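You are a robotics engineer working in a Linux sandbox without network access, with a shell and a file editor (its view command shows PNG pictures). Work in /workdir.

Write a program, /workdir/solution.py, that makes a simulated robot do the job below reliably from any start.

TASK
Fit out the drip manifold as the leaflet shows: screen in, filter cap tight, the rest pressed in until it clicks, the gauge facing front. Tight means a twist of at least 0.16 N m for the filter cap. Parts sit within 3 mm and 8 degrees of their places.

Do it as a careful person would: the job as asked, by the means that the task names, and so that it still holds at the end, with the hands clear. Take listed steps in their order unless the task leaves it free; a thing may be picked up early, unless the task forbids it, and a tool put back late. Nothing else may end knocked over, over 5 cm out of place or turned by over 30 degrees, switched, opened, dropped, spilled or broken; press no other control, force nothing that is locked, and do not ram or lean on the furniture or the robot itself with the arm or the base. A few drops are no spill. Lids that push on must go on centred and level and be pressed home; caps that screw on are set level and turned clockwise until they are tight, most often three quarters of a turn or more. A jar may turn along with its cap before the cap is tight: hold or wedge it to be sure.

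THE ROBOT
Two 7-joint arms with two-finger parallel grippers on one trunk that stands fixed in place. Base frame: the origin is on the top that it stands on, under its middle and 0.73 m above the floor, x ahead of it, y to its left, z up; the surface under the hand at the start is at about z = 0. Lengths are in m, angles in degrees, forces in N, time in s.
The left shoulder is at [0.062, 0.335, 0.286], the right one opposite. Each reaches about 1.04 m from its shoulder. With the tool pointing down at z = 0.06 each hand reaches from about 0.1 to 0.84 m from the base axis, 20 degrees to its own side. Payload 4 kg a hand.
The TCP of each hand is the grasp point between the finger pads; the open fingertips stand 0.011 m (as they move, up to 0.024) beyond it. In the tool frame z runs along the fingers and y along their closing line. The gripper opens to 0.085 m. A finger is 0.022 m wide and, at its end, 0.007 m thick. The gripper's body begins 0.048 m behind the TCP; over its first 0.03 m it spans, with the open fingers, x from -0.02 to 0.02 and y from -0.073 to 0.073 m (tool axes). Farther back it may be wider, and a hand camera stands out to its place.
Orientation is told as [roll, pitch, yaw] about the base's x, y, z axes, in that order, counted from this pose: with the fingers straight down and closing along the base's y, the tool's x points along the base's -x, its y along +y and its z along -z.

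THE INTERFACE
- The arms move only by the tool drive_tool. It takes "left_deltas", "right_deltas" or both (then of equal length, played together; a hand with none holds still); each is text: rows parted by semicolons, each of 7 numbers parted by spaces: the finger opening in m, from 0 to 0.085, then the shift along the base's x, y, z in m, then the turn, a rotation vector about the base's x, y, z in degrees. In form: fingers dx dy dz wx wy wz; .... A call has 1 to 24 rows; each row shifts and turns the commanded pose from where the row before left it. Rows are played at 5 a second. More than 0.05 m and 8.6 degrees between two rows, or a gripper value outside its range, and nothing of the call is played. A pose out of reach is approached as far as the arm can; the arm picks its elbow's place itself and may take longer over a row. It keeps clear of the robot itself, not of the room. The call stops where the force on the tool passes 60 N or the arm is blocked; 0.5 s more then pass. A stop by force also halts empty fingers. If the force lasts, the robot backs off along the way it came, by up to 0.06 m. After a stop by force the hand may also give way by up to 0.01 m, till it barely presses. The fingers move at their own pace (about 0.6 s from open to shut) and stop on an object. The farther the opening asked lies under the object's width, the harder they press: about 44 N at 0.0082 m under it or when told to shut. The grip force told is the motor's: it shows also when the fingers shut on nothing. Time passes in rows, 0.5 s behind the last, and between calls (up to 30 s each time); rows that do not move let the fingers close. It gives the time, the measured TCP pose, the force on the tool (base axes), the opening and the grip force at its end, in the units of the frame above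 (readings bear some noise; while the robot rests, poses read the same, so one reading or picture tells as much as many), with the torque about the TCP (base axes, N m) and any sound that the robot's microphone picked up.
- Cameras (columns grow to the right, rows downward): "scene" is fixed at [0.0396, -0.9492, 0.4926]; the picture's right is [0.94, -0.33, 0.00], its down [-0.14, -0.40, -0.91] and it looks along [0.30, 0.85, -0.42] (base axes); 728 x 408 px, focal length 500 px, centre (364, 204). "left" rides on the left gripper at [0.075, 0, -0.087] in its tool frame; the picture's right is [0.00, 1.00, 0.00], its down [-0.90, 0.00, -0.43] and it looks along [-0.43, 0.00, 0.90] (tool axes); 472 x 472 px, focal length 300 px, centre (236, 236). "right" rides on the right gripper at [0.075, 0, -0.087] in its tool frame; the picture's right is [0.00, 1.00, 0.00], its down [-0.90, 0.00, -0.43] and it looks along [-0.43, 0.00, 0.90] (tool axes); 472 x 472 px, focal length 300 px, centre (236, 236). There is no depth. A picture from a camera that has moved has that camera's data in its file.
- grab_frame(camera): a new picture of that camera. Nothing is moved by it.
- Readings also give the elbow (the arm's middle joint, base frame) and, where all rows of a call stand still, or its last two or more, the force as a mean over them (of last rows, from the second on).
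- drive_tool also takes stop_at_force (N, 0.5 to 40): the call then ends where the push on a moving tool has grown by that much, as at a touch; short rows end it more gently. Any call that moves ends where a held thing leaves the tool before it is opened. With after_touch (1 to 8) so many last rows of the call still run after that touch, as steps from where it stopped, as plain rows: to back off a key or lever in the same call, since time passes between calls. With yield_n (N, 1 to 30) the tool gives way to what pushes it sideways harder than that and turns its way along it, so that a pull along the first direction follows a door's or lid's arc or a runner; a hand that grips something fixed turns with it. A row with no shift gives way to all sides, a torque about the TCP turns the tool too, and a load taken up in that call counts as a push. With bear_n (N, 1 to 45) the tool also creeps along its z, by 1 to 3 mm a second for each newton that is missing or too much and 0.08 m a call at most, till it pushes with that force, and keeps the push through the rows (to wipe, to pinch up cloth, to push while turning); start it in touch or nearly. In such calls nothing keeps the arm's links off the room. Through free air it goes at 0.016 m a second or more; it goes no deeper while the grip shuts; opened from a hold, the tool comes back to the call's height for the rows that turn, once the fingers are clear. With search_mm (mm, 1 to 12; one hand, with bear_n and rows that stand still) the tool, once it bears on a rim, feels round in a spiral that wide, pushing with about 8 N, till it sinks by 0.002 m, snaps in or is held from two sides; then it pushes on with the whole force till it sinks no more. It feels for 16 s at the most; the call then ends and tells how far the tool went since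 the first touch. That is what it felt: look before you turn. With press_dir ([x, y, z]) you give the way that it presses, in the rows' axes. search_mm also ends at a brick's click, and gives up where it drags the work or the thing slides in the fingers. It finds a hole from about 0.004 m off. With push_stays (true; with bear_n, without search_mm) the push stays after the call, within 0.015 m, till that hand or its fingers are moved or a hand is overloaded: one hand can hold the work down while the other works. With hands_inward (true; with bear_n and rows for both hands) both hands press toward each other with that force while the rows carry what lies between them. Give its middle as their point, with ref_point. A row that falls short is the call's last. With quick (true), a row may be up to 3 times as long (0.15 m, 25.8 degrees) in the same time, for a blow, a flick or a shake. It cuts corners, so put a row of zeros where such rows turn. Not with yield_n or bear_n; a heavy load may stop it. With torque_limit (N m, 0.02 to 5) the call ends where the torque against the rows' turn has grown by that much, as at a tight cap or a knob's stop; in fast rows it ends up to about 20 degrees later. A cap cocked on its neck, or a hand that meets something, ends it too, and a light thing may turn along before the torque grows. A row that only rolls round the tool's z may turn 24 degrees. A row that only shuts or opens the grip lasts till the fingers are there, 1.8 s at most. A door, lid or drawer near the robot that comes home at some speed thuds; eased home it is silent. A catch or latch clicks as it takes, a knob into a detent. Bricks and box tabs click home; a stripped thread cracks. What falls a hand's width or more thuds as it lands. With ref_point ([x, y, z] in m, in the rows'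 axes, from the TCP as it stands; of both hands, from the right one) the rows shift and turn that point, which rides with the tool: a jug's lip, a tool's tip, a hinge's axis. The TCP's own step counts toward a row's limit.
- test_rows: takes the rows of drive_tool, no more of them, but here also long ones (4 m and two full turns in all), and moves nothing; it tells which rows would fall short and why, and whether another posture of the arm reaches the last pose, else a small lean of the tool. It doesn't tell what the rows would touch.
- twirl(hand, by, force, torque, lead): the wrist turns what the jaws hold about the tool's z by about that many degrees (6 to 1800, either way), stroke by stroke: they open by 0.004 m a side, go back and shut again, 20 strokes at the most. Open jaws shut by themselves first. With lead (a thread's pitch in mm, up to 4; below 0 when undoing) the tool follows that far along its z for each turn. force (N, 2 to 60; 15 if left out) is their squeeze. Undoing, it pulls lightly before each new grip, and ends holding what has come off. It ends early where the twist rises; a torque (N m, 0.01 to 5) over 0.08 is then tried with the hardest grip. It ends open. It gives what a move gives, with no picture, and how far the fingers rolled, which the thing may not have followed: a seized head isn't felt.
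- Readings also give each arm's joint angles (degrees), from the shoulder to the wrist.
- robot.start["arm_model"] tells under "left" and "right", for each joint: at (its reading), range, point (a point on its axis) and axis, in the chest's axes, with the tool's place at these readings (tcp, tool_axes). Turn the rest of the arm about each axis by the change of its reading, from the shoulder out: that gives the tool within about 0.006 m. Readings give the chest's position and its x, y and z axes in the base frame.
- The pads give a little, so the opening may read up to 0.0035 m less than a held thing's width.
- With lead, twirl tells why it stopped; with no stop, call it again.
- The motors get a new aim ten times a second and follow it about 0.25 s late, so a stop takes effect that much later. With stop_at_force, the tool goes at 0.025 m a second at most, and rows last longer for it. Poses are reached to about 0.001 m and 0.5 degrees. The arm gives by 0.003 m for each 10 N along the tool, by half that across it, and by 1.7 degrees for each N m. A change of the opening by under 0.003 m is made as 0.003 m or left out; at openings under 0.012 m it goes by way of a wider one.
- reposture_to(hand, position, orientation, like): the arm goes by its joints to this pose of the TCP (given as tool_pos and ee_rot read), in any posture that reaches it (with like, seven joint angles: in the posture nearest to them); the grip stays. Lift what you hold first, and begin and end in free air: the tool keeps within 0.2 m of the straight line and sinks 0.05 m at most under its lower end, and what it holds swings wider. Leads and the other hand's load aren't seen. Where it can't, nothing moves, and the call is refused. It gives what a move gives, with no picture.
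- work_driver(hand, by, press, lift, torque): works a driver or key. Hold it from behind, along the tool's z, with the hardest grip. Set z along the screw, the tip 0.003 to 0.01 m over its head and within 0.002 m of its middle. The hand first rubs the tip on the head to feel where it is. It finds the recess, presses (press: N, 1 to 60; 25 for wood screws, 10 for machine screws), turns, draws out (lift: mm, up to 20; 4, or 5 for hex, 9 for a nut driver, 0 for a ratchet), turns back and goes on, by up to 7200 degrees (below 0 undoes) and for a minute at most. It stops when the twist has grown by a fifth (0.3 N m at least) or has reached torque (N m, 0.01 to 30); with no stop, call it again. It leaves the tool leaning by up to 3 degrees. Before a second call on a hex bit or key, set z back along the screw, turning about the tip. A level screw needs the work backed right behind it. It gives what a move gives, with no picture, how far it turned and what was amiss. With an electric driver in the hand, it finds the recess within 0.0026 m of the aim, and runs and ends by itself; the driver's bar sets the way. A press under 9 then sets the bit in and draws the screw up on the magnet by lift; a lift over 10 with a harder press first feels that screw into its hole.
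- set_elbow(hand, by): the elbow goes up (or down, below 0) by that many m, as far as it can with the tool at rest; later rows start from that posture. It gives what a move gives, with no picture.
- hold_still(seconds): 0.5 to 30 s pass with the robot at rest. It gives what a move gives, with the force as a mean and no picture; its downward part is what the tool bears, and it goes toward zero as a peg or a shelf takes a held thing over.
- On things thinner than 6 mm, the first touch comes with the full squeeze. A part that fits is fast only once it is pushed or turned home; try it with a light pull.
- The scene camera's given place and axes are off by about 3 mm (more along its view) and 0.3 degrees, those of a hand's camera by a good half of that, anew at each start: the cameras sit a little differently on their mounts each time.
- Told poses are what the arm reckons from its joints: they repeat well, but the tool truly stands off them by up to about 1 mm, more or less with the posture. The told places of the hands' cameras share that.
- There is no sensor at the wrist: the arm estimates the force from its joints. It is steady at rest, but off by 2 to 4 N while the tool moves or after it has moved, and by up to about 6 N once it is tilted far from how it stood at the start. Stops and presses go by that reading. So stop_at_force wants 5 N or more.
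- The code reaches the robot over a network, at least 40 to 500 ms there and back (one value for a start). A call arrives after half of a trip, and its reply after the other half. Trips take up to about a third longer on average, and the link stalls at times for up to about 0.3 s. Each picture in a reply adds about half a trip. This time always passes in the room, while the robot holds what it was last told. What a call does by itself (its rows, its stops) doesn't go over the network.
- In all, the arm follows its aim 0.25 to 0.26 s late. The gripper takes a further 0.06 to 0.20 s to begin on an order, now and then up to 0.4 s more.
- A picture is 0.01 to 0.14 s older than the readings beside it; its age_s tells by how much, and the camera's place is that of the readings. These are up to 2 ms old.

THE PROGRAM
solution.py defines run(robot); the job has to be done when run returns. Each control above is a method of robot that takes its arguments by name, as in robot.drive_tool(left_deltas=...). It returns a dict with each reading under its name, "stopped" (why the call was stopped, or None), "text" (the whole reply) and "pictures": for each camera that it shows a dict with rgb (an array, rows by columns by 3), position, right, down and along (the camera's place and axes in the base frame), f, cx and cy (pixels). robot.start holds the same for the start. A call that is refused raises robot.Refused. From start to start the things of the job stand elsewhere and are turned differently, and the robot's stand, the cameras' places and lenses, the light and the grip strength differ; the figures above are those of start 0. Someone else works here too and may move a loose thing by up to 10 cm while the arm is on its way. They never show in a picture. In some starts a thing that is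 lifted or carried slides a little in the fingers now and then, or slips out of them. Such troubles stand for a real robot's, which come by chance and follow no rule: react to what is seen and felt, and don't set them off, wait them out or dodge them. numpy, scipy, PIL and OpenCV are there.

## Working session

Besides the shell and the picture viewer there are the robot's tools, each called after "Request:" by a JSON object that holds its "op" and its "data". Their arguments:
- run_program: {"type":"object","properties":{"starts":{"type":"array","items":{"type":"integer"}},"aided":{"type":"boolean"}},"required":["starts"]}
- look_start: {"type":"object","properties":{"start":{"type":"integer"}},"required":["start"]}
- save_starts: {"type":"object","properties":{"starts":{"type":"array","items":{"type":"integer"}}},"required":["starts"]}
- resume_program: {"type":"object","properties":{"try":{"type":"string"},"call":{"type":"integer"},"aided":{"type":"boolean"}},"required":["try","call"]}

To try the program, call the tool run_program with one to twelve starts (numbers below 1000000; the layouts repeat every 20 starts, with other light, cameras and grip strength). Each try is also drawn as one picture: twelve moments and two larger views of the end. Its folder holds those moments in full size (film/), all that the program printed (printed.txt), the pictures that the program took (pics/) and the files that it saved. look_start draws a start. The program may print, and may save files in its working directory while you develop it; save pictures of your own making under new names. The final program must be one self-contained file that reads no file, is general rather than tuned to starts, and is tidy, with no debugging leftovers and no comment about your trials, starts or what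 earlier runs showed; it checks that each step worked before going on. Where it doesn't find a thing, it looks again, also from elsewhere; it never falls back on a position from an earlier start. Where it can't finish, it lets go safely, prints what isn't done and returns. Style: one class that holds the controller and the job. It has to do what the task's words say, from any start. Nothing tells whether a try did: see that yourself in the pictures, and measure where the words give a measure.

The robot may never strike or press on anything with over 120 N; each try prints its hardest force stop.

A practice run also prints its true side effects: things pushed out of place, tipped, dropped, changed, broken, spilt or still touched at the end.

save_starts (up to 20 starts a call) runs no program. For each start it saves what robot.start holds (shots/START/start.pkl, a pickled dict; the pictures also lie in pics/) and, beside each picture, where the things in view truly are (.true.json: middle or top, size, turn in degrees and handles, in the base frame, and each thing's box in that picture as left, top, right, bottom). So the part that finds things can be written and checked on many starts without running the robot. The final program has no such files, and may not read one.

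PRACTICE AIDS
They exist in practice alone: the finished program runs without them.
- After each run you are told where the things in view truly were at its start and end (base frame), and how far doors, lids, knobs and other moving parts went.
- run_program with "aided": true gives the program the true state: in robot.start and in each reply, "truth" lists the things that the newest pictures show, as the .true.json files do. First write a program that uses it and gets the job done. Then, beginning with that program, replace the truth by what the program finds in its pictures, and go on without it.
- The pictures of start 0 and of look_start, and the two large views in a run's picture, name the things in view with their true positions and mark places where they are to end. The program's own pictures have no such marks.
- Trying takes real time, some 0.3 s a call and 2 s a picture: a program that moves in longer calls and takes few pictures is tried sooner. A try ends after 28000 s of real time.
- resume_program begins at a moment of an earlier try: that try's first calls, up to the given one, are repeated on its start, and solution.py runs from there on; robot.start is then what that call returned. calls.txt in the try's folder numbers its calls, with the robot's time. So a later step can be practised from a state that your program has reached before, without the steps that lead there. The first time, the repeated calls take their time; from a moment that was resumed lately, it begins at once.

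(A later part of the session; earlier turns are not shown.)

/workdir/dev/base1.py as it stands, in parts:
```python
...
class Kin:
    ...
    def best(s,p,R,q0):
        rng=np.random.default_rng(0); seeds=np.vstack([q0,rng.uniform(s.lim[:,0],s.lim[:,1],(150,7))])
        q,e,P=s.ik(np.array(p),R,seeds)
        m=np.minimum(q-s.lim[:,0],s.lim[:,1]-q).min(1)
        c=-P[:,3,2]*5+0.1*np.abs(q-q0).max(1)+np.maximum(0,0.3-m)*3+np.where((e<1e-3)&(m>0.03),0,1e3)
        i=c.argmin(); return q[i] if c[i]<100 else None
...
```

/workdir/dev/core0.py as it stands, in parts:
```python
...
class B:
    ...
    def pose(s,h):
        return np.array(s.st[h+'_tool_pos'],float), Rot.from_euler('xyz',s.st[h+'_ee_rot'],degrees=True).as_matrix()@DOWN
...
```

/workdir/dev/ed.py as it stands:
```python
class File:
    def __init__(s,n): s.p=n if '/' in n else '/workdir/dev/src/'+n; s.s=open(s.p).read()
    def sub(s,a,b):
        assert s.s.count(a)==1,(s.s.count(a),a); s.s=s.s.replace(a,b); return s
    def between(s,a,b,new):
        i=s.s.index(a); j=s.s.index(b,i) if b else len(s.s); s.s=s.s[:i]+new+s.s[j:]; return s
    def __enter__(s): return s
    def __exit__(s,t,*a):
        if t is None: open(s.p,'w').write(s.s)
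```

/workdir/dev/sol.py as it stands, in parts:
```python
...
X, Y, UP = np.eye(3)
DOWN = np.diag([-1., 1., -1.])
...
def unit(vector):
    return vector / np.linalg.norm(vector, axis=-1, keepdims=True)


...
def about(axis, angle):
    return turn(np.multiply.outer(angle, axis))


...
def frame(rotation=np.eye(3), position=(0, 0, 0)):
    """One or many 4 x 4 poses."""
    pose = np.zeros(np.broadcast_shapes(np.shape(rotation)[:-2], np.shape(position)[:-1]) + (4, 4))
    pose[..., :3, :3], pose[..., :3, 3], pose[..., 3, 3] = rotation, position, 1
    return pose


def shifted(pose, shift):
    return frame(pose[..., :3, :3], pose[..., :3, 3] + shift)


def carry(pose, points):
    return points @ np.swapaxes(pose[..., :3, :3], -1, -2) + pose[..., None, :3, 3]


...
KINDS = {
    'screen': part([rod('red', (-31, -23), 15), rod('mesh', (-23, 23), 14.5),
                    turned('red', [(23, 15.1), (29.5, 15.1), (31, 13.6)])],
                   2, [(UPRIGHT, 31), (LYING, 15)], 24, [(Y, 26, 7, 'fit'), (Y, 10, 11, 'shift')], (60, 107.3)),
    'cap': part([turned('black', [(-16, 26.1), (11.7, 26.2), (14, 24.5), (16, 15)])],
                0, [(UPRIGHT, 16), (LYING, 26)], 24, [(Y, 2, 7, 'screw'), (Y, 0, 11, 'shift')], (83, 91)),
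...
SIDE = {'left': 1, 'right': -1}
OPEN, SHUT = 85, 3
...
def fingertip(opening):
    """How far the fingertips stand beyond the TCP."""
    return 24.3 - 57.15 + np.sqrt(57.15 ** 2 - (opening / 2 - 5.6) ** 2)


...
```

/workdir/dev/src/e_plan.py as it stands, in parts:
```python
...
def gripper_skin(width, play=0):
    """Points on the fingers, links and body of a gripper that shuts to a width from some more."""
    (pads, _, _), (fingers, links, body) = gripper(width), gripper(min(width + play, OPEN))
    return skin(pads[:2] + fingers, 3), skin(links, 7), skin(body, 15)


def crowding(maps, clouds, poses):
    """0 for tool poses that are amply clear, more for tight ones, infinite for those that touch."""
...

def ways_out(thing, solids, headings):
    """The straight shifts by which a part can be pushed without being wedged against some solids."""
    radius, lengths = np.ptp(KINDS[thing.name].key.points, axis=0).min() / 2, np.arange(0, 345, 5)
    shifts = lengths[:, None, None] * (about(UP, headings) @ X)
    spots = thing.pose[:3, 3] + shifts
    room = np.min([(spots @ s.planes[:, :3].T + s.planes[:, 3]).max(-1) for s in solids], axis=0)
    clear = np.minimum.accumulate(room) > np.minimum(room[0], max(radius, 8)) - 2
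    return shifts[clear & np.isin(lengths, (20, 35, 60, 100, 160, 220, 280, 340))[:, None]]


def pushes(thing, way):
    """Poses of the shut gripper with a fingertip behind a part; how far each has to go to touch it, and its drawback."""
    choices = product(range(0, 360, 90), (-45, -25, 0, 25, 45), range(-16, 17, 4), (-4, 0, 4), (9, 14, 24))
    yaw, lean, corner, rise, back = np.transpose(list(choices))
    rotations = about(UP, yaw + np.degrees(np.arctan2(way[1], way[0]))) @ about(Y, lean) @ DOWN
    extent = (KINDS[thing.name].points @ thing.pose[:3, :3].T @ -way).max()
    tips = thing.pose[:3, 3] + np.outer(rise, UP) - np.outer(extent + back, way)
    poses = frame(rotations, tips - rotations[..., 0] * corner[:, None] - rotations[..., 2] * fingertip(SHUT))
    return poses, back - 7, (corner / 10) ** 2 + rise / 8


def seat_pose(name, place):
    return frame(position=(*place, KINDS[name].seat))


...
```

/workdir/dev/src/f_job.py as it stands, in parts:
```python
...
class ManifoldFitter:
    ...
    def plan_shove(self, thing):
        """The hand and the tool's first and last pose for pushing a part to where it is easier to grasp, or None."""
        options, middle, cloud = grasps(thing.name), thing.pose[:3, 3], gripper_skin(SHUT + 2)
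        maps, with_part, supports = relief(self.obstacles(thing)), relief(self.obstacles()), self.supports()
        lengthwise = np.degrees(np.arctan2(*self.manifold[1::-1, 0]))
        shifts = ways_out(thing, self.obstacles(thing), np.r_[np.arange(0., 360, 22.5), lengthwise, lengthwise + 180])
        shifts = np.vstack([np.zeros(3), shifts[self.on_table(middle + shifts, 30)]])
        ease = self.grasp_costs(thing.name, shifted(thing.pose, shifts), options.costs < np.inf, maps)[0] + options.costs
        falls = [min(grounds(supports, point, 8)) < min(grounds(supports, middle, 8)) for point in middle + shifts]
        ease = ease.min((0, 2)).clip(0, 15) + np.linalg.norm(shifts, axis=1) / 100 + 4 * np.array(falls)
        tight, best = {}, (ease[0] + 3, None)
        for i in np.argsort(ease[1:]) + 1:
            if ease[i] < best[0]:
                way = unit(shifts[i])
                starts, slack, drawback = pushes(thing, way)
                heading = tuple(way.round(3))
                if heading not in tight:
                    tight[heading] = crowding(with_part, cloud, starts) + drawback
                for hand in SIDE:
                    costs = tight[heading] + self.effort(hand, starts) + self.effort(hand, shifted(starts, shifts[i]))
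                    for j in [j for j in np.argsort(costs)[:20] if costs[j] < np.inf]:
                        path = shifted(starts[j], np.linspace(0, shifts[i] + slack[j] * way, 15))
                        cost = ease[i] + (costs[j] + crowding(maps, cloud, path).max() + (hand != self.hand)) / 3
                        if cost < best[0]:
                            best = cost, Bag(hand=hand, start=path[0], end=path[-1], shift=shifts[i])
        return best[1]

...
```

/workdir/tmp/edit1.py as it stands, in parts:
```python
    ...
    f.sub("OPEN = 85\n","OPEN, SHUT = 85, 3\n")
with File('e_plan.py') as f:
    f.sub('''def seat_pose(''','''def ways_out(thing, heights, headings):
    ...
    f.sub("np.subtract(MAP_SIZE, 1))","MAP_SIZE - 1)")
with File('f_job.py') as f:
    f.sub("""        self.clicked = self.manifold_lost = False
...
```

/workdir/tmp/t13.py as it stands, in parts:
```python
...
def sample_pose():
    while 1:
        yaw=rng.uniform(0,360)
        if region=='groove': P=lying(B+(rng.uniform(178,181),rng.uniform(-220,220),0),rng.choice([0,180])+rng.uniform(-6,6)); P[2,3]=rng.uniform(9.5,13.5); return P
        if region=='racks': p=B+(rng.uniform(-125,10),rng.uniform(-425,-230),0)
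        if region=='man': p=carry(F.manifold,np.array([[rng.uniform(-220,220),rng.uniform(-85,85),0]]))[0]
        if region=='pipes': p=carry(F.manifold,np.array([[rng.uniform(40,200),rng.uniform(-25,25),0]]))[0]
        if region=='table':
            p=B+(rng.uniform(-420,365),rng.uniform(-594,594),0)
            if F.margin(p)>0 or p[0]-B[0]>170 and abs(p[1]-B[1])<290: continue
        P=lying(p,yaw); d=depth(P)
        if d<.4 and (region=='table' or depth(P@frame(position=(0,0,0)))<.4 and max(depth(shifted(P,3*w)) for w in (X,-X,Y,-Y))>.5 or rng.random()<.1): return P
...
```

```bash
cd /workdir/dev; python3 - <<'E'
from ed import File
with File('e_plan.py') as f:
    f.between("def ways_out(","def seat_pose(",'''def ways_out(thing, solids, headings):
    """The straight shifts by which a part can be pushed without being wedged against some solids."""
    lengths = np.arange(0, 345, 5)
    shifts = lengths[:, None, None] * (about(UP, headings) @ X)
    spots = thing.pose[:3, 3] + shifts
    room = np.min([(spots @ s.planes[:, :3].T + s.planes[:, 3]).max(-1) for s in solids], axis=0)
    clear = np.minimum.accumulate(room) > np.minimum(room[0], 10) - 2
    return shifts[clear & np.isin(lengths, (20, 35, 60, 100, 160, 220, 280, 340))[:, None]]


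def pushes(thing, way):
    """Poses of the shut gripper with its tips behind a part; how far each has to go to touch it, and its drawback."""
    choices = product(range(0, 360, 90), (-45, -25, 0, 25, 45), range(-16, 17, 4), range(-6, 13, 3), (10, 15, 25))
    yaw, lean, aside, rise, back = np.transpose(list(choices))
    rotations = about(UP, yaw + np.degrees(np.arctan2(way[1], way[0]))) @ about(Y, lean) @ DOWN
    extent = (KINDS[thing.name].points @ thing.pose[:3, :3].T @ -way).max()
    tips = np.c_[aside, rise, -extent - back] @ np.array([np.cross(UP, way), UP, way])
    poses, pads = frame(rotations, tips - rotations[..., 2] * fingertip(SHUT)), gripper_skin(SHUT)[0]
    miss = np.linalg.norm(np.cross(carry(poses, pads[pads[:, 2] > 12][::3]), way), axis=-1).min(1)
    some = miss < 6.5
    return shifted(poses[some], thing.pose[:3, 3]), back[some] - 7, (miss[some] / 4) ** 2 + abs(aside[some]) / 10


''')
with File('f_job.py') as f:
    f.between("        tight, best = {}, (ease[0] + 3, None)","                for hand in SIDE:\n                    costs = tight",'''        weighed, best = {}, (ease[0] + 3, None)
        for i in np.argsort(ease[1:]) + 1:
            if ease[i] < best[0]:
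                way = unit(shifts[i]).round(4)
                if tuple(way) not in weighed:
                    starts, slack, drawback = pushes(thing, way)
                    weighed[tuple(way)] = starts, slack, drawback + crowding(with_part, cloud, starts)
                starts, slack, drawback = weighed[tuple(way)]
''')
    f.sub("costs = tight[heading] + self.effort","costs = drawback + self.effort")
E
cd ..; python3 dev/build.py; sed -i 's/rng.uniform(178,181)/rng.uniform(178,188)/' tmp/t13.py; (python3 tmp/t13.py 1 017_start5 200 groove 8; python3 tmp/t13.py 1 017_start5 200 pipes 12) > tmp/o1.txt 2>&1 & (python3 tmp/t13.py 1 017_start2 80 table 60) > tmp/o2.txt 2>&1; wait; cat tmp/o1.txt tmp/o2.txt | sed -E 's/ +/ /g' | cut -c1-200
```

```text
[ 188. -157. 11.] ax[0. 1.] cinf NOSHOVE FAIL
[182. 22. 13.] ax[0.1 1. ] cinf shove l [ 0. 340.] lean45 3s c6.2 
[181. 127. 10.] ax[-0. -1.] cinf shove l [ 0. 220.] lean45 3s c5.4 
[ 180. -105. 11.] ax[ 0.1 -1. ] cinf shove r [ -0. -340.] lean45 1s c1.7 
[188. 203. 11.] ax[ 0. -1.] cinf NOSHOVE FAIL
[188. 7. 12.] ax[0.1 1. ] cinf shove r [ -0. -20.] lean0 5s cinf shove r [ -0. -20.] lean0 5s cinf NOSHOVE FAIL
[184. 184. 11.] ax[ 0. -1.] cinf shove l [ 0. 220.] lean45 3s c5.3 
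[184. 155. 11.] ax[ 0. -1.] cinf shove l [ 0. 220.] lean45 3s c5.3 
groove bad 3 of 8 43s
[ -69. -115. 29.] ax[0.9 0.3] cinf shove r [ -0. -100.] lean0 3s cinf shove r [-60. 0.] lean45 1s c5.1 
[ -66. -170. 29.] ax[ 0.9 -0.4] cinf shove l [ -0. -100.] lean0 3s c5.0 
[ -34. -157. 29.] ax[-0.8 0.6] cinf shove r [ -0. -60.] lean0 1s c8.5 
[ -34. -189. 29.] ax[-0.9 0.5] cinf shove l [ -0. -35.] lean0 3s c7.3 
[-56. -71. 29.] ax[-0.9 0.4] cinf NOSHOVE FAIL
[ -70. -101. 29.] ax[0.3 0.9] cinf shove l [ -0. -160.] lean0 2s c7.0 
[-34. -79. 29.] ax[0.6 0.8] cinf shove r [ 0. 20.] lean0 2s cinf NOSHOVE FAIL
[ -69. -118. 29.] ax[0.7 0.7] cinf shove r [ -0. -160.] lean0 2s c7.7 
[ -63. -167. 29.] ax[1. 0.2] cinf shove l [ -0. -100.] lean0 2s c4.2 
pipes bad 2 of 12 32s
[-315. -115. 10.] ax[0.3 1. ] cinf NOSHOVE FAIL
[-203. -435. 10.] ax[-1. 0.2] cinf shove l [-42. -42.] lean45 2s c5.7 
[ 69. -455. 10.] ax[-0.4 -0.9] cinf shove r [ 23. -55.] lean0 3s c5.0 
[-369. 552. 10.] ax[ 0.1 -1. ] cinf shove l [280. 0.] lean45 3s c3.0 
[-379. -343. 10.] ax[ 0.4 -0.9] cinf NOSHOVE FAIL
[ 352. -591. 10.] ax[ 0.8 -0.6] c10.0 shove r [-23. 55.] lean45 1s c5.2 
[-320. 364. 10.] ax[-1. 0.] cinf shove l [-18. -8.] lean45 3s cinf NOSHOVE FAIL
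[-324. 553. 10.] ax[0.4 0.9] cinf shove l [100. 0.] lean45 2s c5.0 
[-255. 584. 10.] ax[ 0.5 -0.8] c10.4 shove l [-14. -14.] lean45 2s c9.4 
table bad 3 of 60 46s
```

```bash
cd /workdir; ls; ls dev dev/src; wc -l dev/src/*.py; cat dev/dbg.py; cat dev/build.py
```

```text
dev
pics
runs
shots
solution.py
start0
tmp
dev:
ba0.py
base0.py
base1.py
build.py
core0.py
dbg.py
dv.py
ed.py
exp_jump.py
fit0.py
g_board.py
g_man.py
g_parts.py
gba.py
kin.py
lg.sh
mont.py
ortho.py
sol.py
src

dev/src:
a_geometry.py
b_models.py
c_arm.py
d_vision.py
e_plan.py
f_job.py
  107 dev/src/a_geometry.py
   98 dev/src/b_models.py
   67 dev/src/c_arm.py
  342 dev/src/d_vision.py
  135 dev/src/e_plan.py
  688 dev/src/f_job.py
 1437 total


# ======== DEBUG ========
import pickle, time, traceback
np.set_printoptions(precision=1, suppress=True, linewidth=200)
NM = {'screen': 'filter screen', 'cap': 'filter cap', 'handle': 'valve handle', 'gauge': 'pressure gauge', 'stopper': 'black stopper'}
class Dbg(ManifoldFitter):
    n = 0; calls = 0; fit = []
    def log(s, *a):
        with open('log.txt', 'a') as f: print('%4d %5.0f' % (s.calls, s.state['t']), *a, file=f)
    def call(s, control, **a):
        s.calls += 1
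        r = super().call(control, **a); h = s.hand
        ex = [l[:150] for l in r['text'].split('\n') if l and not l.startswith(('left_', 'right_', 'chest', 't:', 'left joints', 'right joints', 'taken'))]
        o = {k: v for k, v in a.items() if not k.endswith('deltas') and k not in ('hand', 'press_dir')}
        if control != 'grab_frame' and (ex or o):
            s.log('     ', control[:5], h[0], o, 'p', s.tool()[:3, 3], 'F', r[h + '_wrist_force'], 'w %.1f g %.0f' % (s.width(), r[h + '_grip_force']), ex)
        if s.board is not None and s.state['left_elbow'][1] * 1000 > s.board[1, 3] + 520: s.log('  ELBOW', s.state['left_elbow'])
        return r
    def true(s, name, near):
        l = [t for t in s.state.get('truth', []) if t['name'] == NM.get(name, name + ' dripper')]
        if not l: return ''
        t = min(l, key=lambda t: np.linalg.norm(np.array(t['centre']) * 1000 - near))
        return 'TRUE-est %s tilt %s' % (np.array(t['centre']) * 1000 - near, t['tilt'])
    def picture(s):
        v = super().picture(); s.n += 1
        d = dict(vars(v)); d.pop('tones'); d['image'] = v.image.astype('f2'); d['free'] = v.free.astype('u1')
        pickle.dump(dict(view=d, tool=s.tool(), truth=s.state.get('truth'), world=s.world()), open('v%03d.pkl' % s.n, 'wb'))
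        cv2.imwrite('v%03d.png' % s.n, v.image[:, :, ::-1].clip(0, 255).astype('u1'))
        return v
    def world(s):
        return dict(opening=s.opening, gains=s.gains, lens=s.lens, board=s.board, manifold=s.manifold, hand=s.hand, held=s.held, fitted=s.fitted,
                    failed=s.failed, stiff=s.stiff, loose=[Bag(name=t.name, pose=t.pose) for t in s.loose])
    def travel(s, target):
        try: super().travel(target)
        except RuntimeError as e:
            s.log('  travel failed', e, 'to', target[:3, 3], 'gap', np.array(gap(s.tool(), target)), 'q', np.round(s.state[s.hand + '_joint angles']), 'want', postures(s.hand, target).round().tolist()); raise
    def explore(s):
        super().explore(); s.log('board', s.board[:2, 3], 'man', s.manifold[:3, 3], Rotation.from_matrix(s.manifold[:3, :3]).as_euler('xyz', degrees=True), s.lens); return True
    def note(s, views, middle=None):
        f = super().note(views, middle)
        s.log('  v%d note' % s.n, *['%s%s' % (t.name[:3], t.pose[:3, 3].round().astype(int)) for t in f]); return f
    def plan(s, thing, place, quick=False):
        t0 = time.process_time(); p = super().plan(thing, place, quick)
        lean = lambda p: round(np.degrees(np.arccos(min(1, -p[2, 2]))))
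        if not quick: s.log('  plan', thing.name, thing.pose[:3, 3], 'axis', (thing.pose[:3, 2] * 10).round(), 't%.2f e%.2f' % (thing.tone, thing.edge), s.true(thing.name, thing.pose[:3, 3]), '|', p.hand, 'cost %.1f' % p.cost, 'w', p.width, 'skew' * bool(p.skew), 'lean', lean(p.pick), lean(p.target), 'seats' if p.seats else p.target[:3, 3], '%.1fs' % (time.process_time() - t0))
        return p
    def pick(s, thing, plan):
        super().pick(thing, plan); s.log('  v%d picked w %.1f g %.0f' % (s.n, s.width(), s.grip()), 'q', np.round(s.state[s.hand + '_joint angles']))
    def line_up(s, name, target):
        try: t = super().line_up(name, target); c = (t - target)[:3, 3]
        except RuntimeError: c = None; raise
        finally:
            if s.held and s.fit:
                P = s.tool() @ np.linalg.inv(s.held.grasp); (pose, sup), s.fit[:] = s.fit[0], []
                s.log('  v%d line' % s.n, 'fit', (pose - P)[:3, 3], '%.0fdeg s%.2f' % (gap(pose, P)[1], sup), s.true(name, P[:3, 3]), 'corr', c, 'z %.1f' % target[2, 3], 'q', np.round(s.state[s.hand + '_joint angles']))
        return t
    def stands_on_seat(s, name, place):
        r = super().stands_on_seat(name, place); s.log('  v%d stands' % s.n, r[0], s.true(name, (s.manifold @ seat_pose(name, place))[:3, 3])); return r
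    def recover(s):
        tb = traceback.format_exc().strip().split('\n'); s.log('  SETBACK', tb[-1] if 'RuntimeError' in tb[-1] or len(tb) < 2 else tb[-8:]); super().recover()
    def do_step(s, name, place):
        s.log('STEP', name, place); pickle.dump(s.world(), open('w%d.pkl' % s.calls, 'wb'))
        super().do_step(name, place)
_fh = fit_held
def fit_held(*a):
    Dbg.fit[:] = [_fh(*a)]; return Dbg.fit[0]
def run(robot):
    d = Dbg(robot)
    if RESUME:
        vars(d).update(pickle.loads(bytes.fromhex(RESUME)))
        for name, place in STEPS[:STOP]:
            if (name, place) not in d.fitted: d.do_step(name, place)
    else:
        if STOP: Dbg.do_step = (lambda f: lambda s, n, p: f(s, n, p) if STEPS.index((n, p)) < STOP else None)(Dbg.do_step)
        d.run()
    d.log('END')
RESUME = ''
STOP = None
import glob,sys
src=''.join(open(f).read() for f in sorted(glob.glob('/workdir/dev/src/*.py')))
open('/workdir/dev/sol.py','w').write(src)
if len(sys.argv)>1:
    extra=''.join(open(f).read() for f in sys.argv[1:] if f!='final')
    open('/workdir/solution.py','w').write(src+extra)
```

```bash
cd /workdir; cat dev/src/a_geometry.py dev/src/b_models.py dev/src/c_arm.py
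```

```text
"""Fits out the drip manifold as its leaflet shows.

Lengths are in mm and angles in degrees; metres appear only in the calls to the robot.
Things are found by fitting models made of convex solids to the hand cameras' pictures.
"""
from functools import lru_cache
from itertools import product
from types import SimpleNamespace as Bag

import cv2
import numpy as np
from scipy.spatial import ConvexHull
from scipy.spatial.transform import Rotation

X, Y, UP = np.eye(3)
DOWN = np.diag([-1., 1., -1.])


# ---------------------------------------------------------------- geometry

def unit(vector):
    return vector / np.linalg.norm(vector, axis=-1, keepdims=True)


def turn(vector):
    return Rotation.from_rotvec(vector, degrees=True).as_matrix()


def about(axis, angle):
    return turn(np.multiply.outer(angle, axis))


def turn_vector(matrix):
    return Rotation.from_matrix(matrix).as_rotvec(degrees=True)


def frame(rotation=np.eye(3), position=(0, 0, 0)):
    """One or many 4 x 4 poses."""
    pose = np.zeros(np.broadcast_shapes(np.shape(rotation)[:-2], np.shape(position)[:-1]) + (4, 4))
    pose[..., :3, :3], pose[..., :3, 3], pose[..., 3, 3] = rotation, position, 1
    return pose


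def shifted(pose, shift):
    return frame(pose[..., :3, :3], pose[..., :3, 3] + shift)


def carry(pose, points):
    return points @ np.swapaxes(pose[..., :3, :3], -1, -2) + pose[..., None, :3, 3]


def gap(a, b):
    """Distance and angle between two poses."""
    return np.linalg.norm(a[:3, 3] - b[:3, 3]), np.linalg.norm(turn_vector(a[:3, :3] @ b[:3, :3].T))


def close(a, b, distance, angle):
    return np.less(gap(a, b), (distance, angle)).all()


def solid(tone, points):
    points = np.array(points, float)
    return Bag(tone=tone, points=points, planes=np.unique(ConvexHull(points).equations.round(6), axis=0))


def block(tone, x, y, z):
    return solid(tone, list(product(x, y, z)))


def rounded(tone, x, y, z, radius):
    """A block with rounded edges."""
    corners, signs = np.array(list(product(*(np.array([x, y, z]) + (radius, -radius))))), np.array(list(product((-1, 1), repeat=3)))
    return solid(tone, np.vstack([corners + radius * signs * way for way in unit(np.vstack([np.eye(3), 1 - np.eye(3)]))]))


def turned(tone, profile, at=(0, 0), axis='z', sides=24):
    """A solid of revolution from (height, radius) pairs."""
    ring = np.arange(sides) * 2 * np.pi / sides
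    points = np.array([(at[0] + r * np.cos(a), at[1] + r * np.sin(a), h) for h, r in profile for a in ring])
    return solid(tone, points[:, {'x': [2, 0, 1], 'y': [0, 2, 1], 'z': [0, 1, 2]}[axis]])


def rod(tone, span, radius, at=(0, 0), axis='z', sides=24):
    return turned(tone, [(h, radius) for h in span], at, axis, sides)


def bore(top, radius, at):
    return rod('hole', (top, top + .1), radius, at, sides=16)


def placed(solids, pose):
    inverse = np.linalg.inv(pose)
    clouds = [carry(pose, s.points) for s in solids]
    return [Bag(tone=s.tone, points=c, planes=s.planes @ inverse, top=round(c[:, 2].max())) for s, c in zip(solids, clouds)]


def skin(solids, step):
    """Points on the solids' faces, about a step apart."""
    points = []
    for s in solids:
        for a, b, c in s.points[ConvexHull(s.points).simplices]:
            n = int(max(np.linalg.norm([a - b, b - c, c - a], axis=1)) / step * 2) + 1
            points += [a + (b - a) * i / n + (c - a) * j / n for i in range(n + 1) for j in range(n + 1 - i)]
    points = np.vstack([s.points for s in solids] + [points])
    return points[np.unique((points / step).round(), axis=0, return_index=True)[1]]


# ---------------------------------------------------------------- the things of the job

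COLOURS = dict(black=(50, 48, 48), grey=(82, 82, 82), plate=(164, 164, 164), white=(205, 202, 195),
               orange=(205, 110, 60), red=(200, 50, 42), blue=(60, 100, 190), green=(45, 140, 60),
               yellow=(205, 155, 35), mesh=(140, 140, 140), wood=(165, 133, 95), hole=(25, 25, 25),
               mat=(126, 142, 141))

MAT_TOP, RACK_TOP, PORT_TOP = 9, 24, 67
RACK_HOLES = list(product((-100, -20), (-255.5, -302.5, -349.5, -396.5)))
BOARD = ([block('mat', (-170, 170), (-430, 430), (0, MAT_TOP)), block('wood', (0, 40), (230, 290), (MAT_TOP, RACK_TOP))]
         + [block('wood', (x - 14, x + 14), (-411, -241), (MAT_TOP, RACK_TOP)) for x in (-100, -20)]
         + [bore(RACK_TOP, 3.5, at) for at in RACK_HOLES])

# The bench round the board, in the board's frame: wall, window, cloth, and the leaflet's slope in steps.
BENCH = ([block('', (370, 600), (-900, 900), (0, 900)), block('', (-700, 600), (612, 1000), (0, 900)),
          block('', (-190, 55), (-600, -445), (0, 22)), block('', (-170, 40), (-600, -470), (0, 60))]
         + [block('', (181 + z * .57, 370), (-290, 290), (0, z + 5)) for z in range(0, 45, 5)]
         + [block('', (178 + z * .57, 370), (-290, 290), (0, z + 15)) for z in range(45, 280, 15)])
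LEAFLET = solid('', [(x, y, z) for y in (-280, 280) for x, z in ((205, 0), (360, 0), (360, 280), (340, 280))])
MAT, TABLE = np.array([170, 430]), np.array([[-425, -600], [375, 600]])

# What the hands keep out of until the board has been seen, in the base frame.
UNEXPLORED = [block('', (100, 700), (-700, 700), (0, 110)), block('', (620, 900), (-900, 900), (0, 900)),
              block('', (-400, 900), (520, 1000), (0, 900))]

# The manifold's x runs from the inlet to the outlets, its y to its back; z counts from the table.
PORTS = [(x, y) for y in (35, -35) for x in (62, 100, 138, 176)]
MANIFOLD = ([block('plate', (-199.6, 199.2), (-64.3, 64.3), (17.8, 18.3)),
             rod('orange', (-200, -178), 7.8, (0, 44), 'x', 16),
             rod('grey', (-178, 38), 11.35, (0, 44), 'x', 16),
             rod('grey', (-46, 46), 12.9, (30, 44), 'y', 16),
             rod('grey', (-156, -124), 14.3, (0, 44), 'x', 16),
             rod('grey', (50, 64), 9, (-140, 0), sides=16),
             block('yellow', (-144.5, -135.5), (-2.45, 2.45), (64, 74)),
             rod('grey', (18.5, 67.6), 23.8, (-78, 0)), rod('grey', (67.6, 76.3), 21.2, (-78, 0)), bore(76.3, 16.4, (-78, 0)),
             rod('yellow', (53, 68), 9, (-12, 0), sides=16), bore(68, 5.6, (-12, 0))]
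            + [rod('grey', span, radius, (y, 44), 'x', 16)
               for y in (35, -35) for span, radius in (((38, 186), 11.35), ((186, 198), 13.4))]
            + [rod('white', (54, PORT_TOP), 7.75, at, sides=16) for at in PORTS]
            + [bore(PORT_TOP, 3.2, at) for at in PORTS])

UPRIGHT, LYING, LYING_OVER, INVERTED = about(X, [0., 90., -90., 180.])


def part(solids, key, rests, spins, holds, seat, racked=None):
    """A kind of part, with its z pointing up when it is fitted.

    key: the solid by whose colour it is spotted; rests: (turn, height of the middle) as it may stand or lie;
    spins: how many turns about z leave it alike; holds: (closing axis, z of the grip point, how far the fingertips
    reach past it, use); seat: the height of its middle when fitted, and where it first meets the manifold;
    racked: the height of its middle where it may stand in a hole of the board.
    """
    return Bag(solids=solids, key=solids[key], rests=rests, spins=frame(about(UP, np.arange(spins) * 360. / spins)),
               round=spins > 2, barbed=spins > 2 and racked is not None, holds=holds, seat=seat[0], entry=seat[1], racked=racked,
               points=np.vstack([s.points for s in solids]))


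def skew_holds(z, depth):
    """Holds for getting a small lying part out of a tight spot."""
    return [(about(X, angle) @ Y, z, depth, 'shift' if angle == 90 else 'free') for angle in range(-75, 91, 15) if angle]


def dripper(colour):
    return part([turned('black', [(-17, 1.8), (-15, 2.8), (-7, 2.8)], sides=12), rod('black', (-7, -2), 9.4),
                 turned(colour, [(-2, 9.5), (7.3, 9.5), (9.3, 7.5)]), turned(colour, [(9.3, 3), (14, 3), (17, 1.9)], sides=12)],
                2, [(LYING, 9.5)], 24, [(Y, 3, 7.5, 'fit')] + skew_holds(0, 6.5), (74, 84), 30)


KINDS = {
    'screen': part([rod('red', (-31, -23), 15), rod('mesh', (-23, 23), 14.5),
                    turned('red', [(23, 15.1), (29.5, 15.1), (31, 13.6)])],
                   2, [(UPRIGHT, 31), (LYING, 15)], 24, [(Y, 26, 7, 'fit'), (Y, 10, 11, 'shift')], (60, 107.3)),
    'cap': part([turned('black', [(-16, 26.1), (11.7, 26.2), (14, 24.5), (16, 15)])],
                0, [(UPRIGHT, 16), (LYING, 26)], 24, [(Y, 2, 7, 'screw'), (Y, 0, 11, 'shift')], (83, 91)),
    'handle': part([block('red', (-8.5, 8.5), (-7.4, 7.4), (-10, 2.5)), rounded('red', (-8.6, 8.6), (-7.4, 7.4), (2, 8.6), 1.8),
                    rounded('red', (-26, 26), (-3, 3), (-6.8, 10), 2.1)],
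                   0, [(UPRIGHT, 10), (LYING, 7.5)], 2,
                   [(Y, -1, 6, 'fit'), (X, 6, 6, 'shift'), (UP, 0, 6.2, 'shift')]
                   + [(about(Y, angle) @ UP, 0, 6.2, 'free') for angle in (-30, -15, 15, 30)], (74, 84)),
    'gauge': part([turned('black', [(-8.9, 20.9), (6.5, 20.9), (8.9, 19.2)], (0, 10.9), 'y'), rod('white', (-9, -8.9), 18.7, (0, 10.9), 'y'),
                   rod('yellow', (-15, -9), 4.3, sides=12), rod('yellow', (-21, -15), 6.8, sides=12),
                   turned('yellow', [(-32, 2.7), (-30, 3.6), (-21, 3.6)], sides=12)],
                  0, [(LYING, 9), (LYING_OVER, 9)], 1,
                  [(Y, 14, 10, 'fit'), (X, 11, 7.3, 'fit'), (UP, 0, 6, 'shift')]
                  + [(about(Y, angle) @ X, 11, 7, 'free') for angle in (-50, -25, 25, 50)], (88, 100), 45),
    'blue': dripper('blue'), 'green': dripper('green'), 'yellow': dripper('yellow'),
    'stopper': part([turned('black', [(-12.5, 1.8), (-10.5, 2.8), (-2.3, 2.8)], sides=12),
                     turned('black', [(-2.3, 8.15), (9.3, 8.15), (12.5, 6.3)])],
                    1, [(LYING, 8), (INVERTED, 12.5)], 24,
                    [(Y, 7.5, 6.3, 'fit'), (Y, 4, 6.3, 'shift')] + skew_holds(3, 5.8), (69.5, 79.5), 26),
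}

DRIPPERS = 'yellow', 'blue', 'green'

# The leaflet's steps: the parts of each and their places on the manifold. The gauge's dial looks along -y, to the front.
STEPS = [[('screen', (-78, 0))], [('cap', (-78, 0))], [('handle', (-140, 0))], [('gauge', (-12, 0))],
         list(zip(('yellow', 'blue', 'green', 'stopper'), PORTS[:4])), list(zip(('blue', 'green', 'stopper', 'yellow'), PORTS[4:]))]
SEATS = [seat for step in STEPS for seat in step]

# ---------------------------------------------------------------- the robot

UPPER_ARM, FOREARM, HAND = 420.9, 314.3, 309.5
SHOULDER = {'left': np.array([60, 330, 285.8]), 'right': np.array([60, -330, 285.8])}
SIDE = {'left': 1, 'right': -1}
OPEN, SHUT = 85, 3
LENS, GAZE = np.array([75, 0, -87]), np.array([-.431, 0, .902])
TRUNK = [block('', (-100, 90), (-60, 60), (0, 900))] + [rod('', (0, 900), 50, at[:2]) for at in SHOULDER.values()]

# Azimuth toward the arm's own side, shoulder, elbow and the wrist's three joints: limits, and the easy range.
LIMITS = np.array([[-110, 8, 25, -135, -110, -152], [125, 100, 141, 135, 110, 152]])
EASY = np.array([[-80, 14, 50, -90, 12, -125], [100, 85, 130, 90, 98, 125]])


def postures(hand, poses):
    """The joint angles for tool poses with the elbow up, for both ways that the wrist may bend."""
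    wrist = poses[..., :3, 3] - HAND * poses[..., :3, 2] - SHOULDER[hand]
    reach = np.linalg.norm(wrist, axis=-1)
    elbow = np.arccos(np.clip((reach ** 2 - UPPER_ARM ** 2 - FOREARM ** 2) / (2 * UPPER_ARM * FOREARM), -1, 1))
    shoulder = np.arccos(wrist[..., 2] / reach) - np.arctan2(FOREARM * np.sin(elbow), UPPER_ARM + FOREARM * np.cos(elbow))
    azimuth = np.arctan2(wrist[..., 1], wrist[..., 0])
    m = about(Y, -np.degrees(shoulder + elbow)) @ about(UP, -np.degrees(azimuth)) @ poses[..., :3, :3] @ about(UP, 180)
    return np.degrees([np.stack([azimuth * SIDE[hand], shoulder, elbow, np.arctan2(way * m[..., 1, 2], way * m[..., 0, 2]),
                                 way * np.arccos(np.clip(m[..., 2, 2], -1, 1)),
                                 np.arctan2(way * m[..., 2, 1], -way * m[..., 2, 0])], -1) for way in (1, -1)])


def arm_at(hand, joints):
    """The elbow's place and the tool's pose for joint angles."""
    azimuth, shoulder, elbow, roll, bend, spin = joints.T
    upper = about(UP, azimuth * SIDE[hand]) @ about(Y, shoulder)
    fore = upper @ about(Y, elbow)
    tool = fore @ about(UP, roll) @ about(Y, bend) @ about(UP, spin + 180)
    joint = SHOULDER[hand] + UPPER_ARM * upper[..., 2]
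    return joint, frame(tool, joint + FOREARM * fore[..., 2] + HAND * tool[..., 2])


def strain(joints):
    """0 for an easy posture, about 1 more for each joint at its limit, infinite beyond."""
    excess = np.maximum(((joints[..., None, :] - EASY) / (LIMITS - EASY)).max(-2), 0)
    singular = (abs(joints[..., 4]) < 12) & (abs(joints[..., 3]) > 25)
    return np.where((excess.max(-1) > 1) | singular, np.inf, excess.sum(-1) + .3 * (joints[..., 4] < 0))


def fingertip(opening):
    """How far the fingertips stand beyond the TCP."""
    return 24.3 - 57.15 + np.sqrt(57.15 ** 2 - (opening / 2 - 5.6) ** 2)


def gripper(opening):
    """The gripper's solids in the tool frame: fingers, their links, and the body with the camera."""
    tip, inner = fingertip(opening), opening / 2

    def pair(half, outline):
        return [solid('black', [(x, side * y, z) for x in (-half, half) for y, z in outline]) for side in (-1, 1)]

    fingers = (pair(11, list(product((inner, inner + 7), (tip - 38, tip))))
               + pair(7, [(inner + 7, tip - 5), (inner + 13, tip - 8), (inner + 15, tip - 38), (inner + 7, tip - 38)]))
    links = (pair(13.5, [(inner + 4, tip - 34), (inner + 16, tip - 32), (inner + 33, tip - 42), (63 + opening / 7, -75), (38, -95)])
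             + pair(19.5, [(inner + 2, tip - 44), (inner + 19, tip - 44), (24, -70), (6, -60)]))
    body = [block('black', (-20, 20), (-40, 40), (-98, -52)), rod('', (-230, -92), 38, sides=12),
            block('', (-56, -30), (-20, 20), (-120, -82)), block('', (62, 100), (-22, 22), (-116, -82)),
            block('', (36, 88), (-45, 45), (-165, -142)), rod('', (-360, -230), 50, sides=12)]
    return fingers, links, body
```

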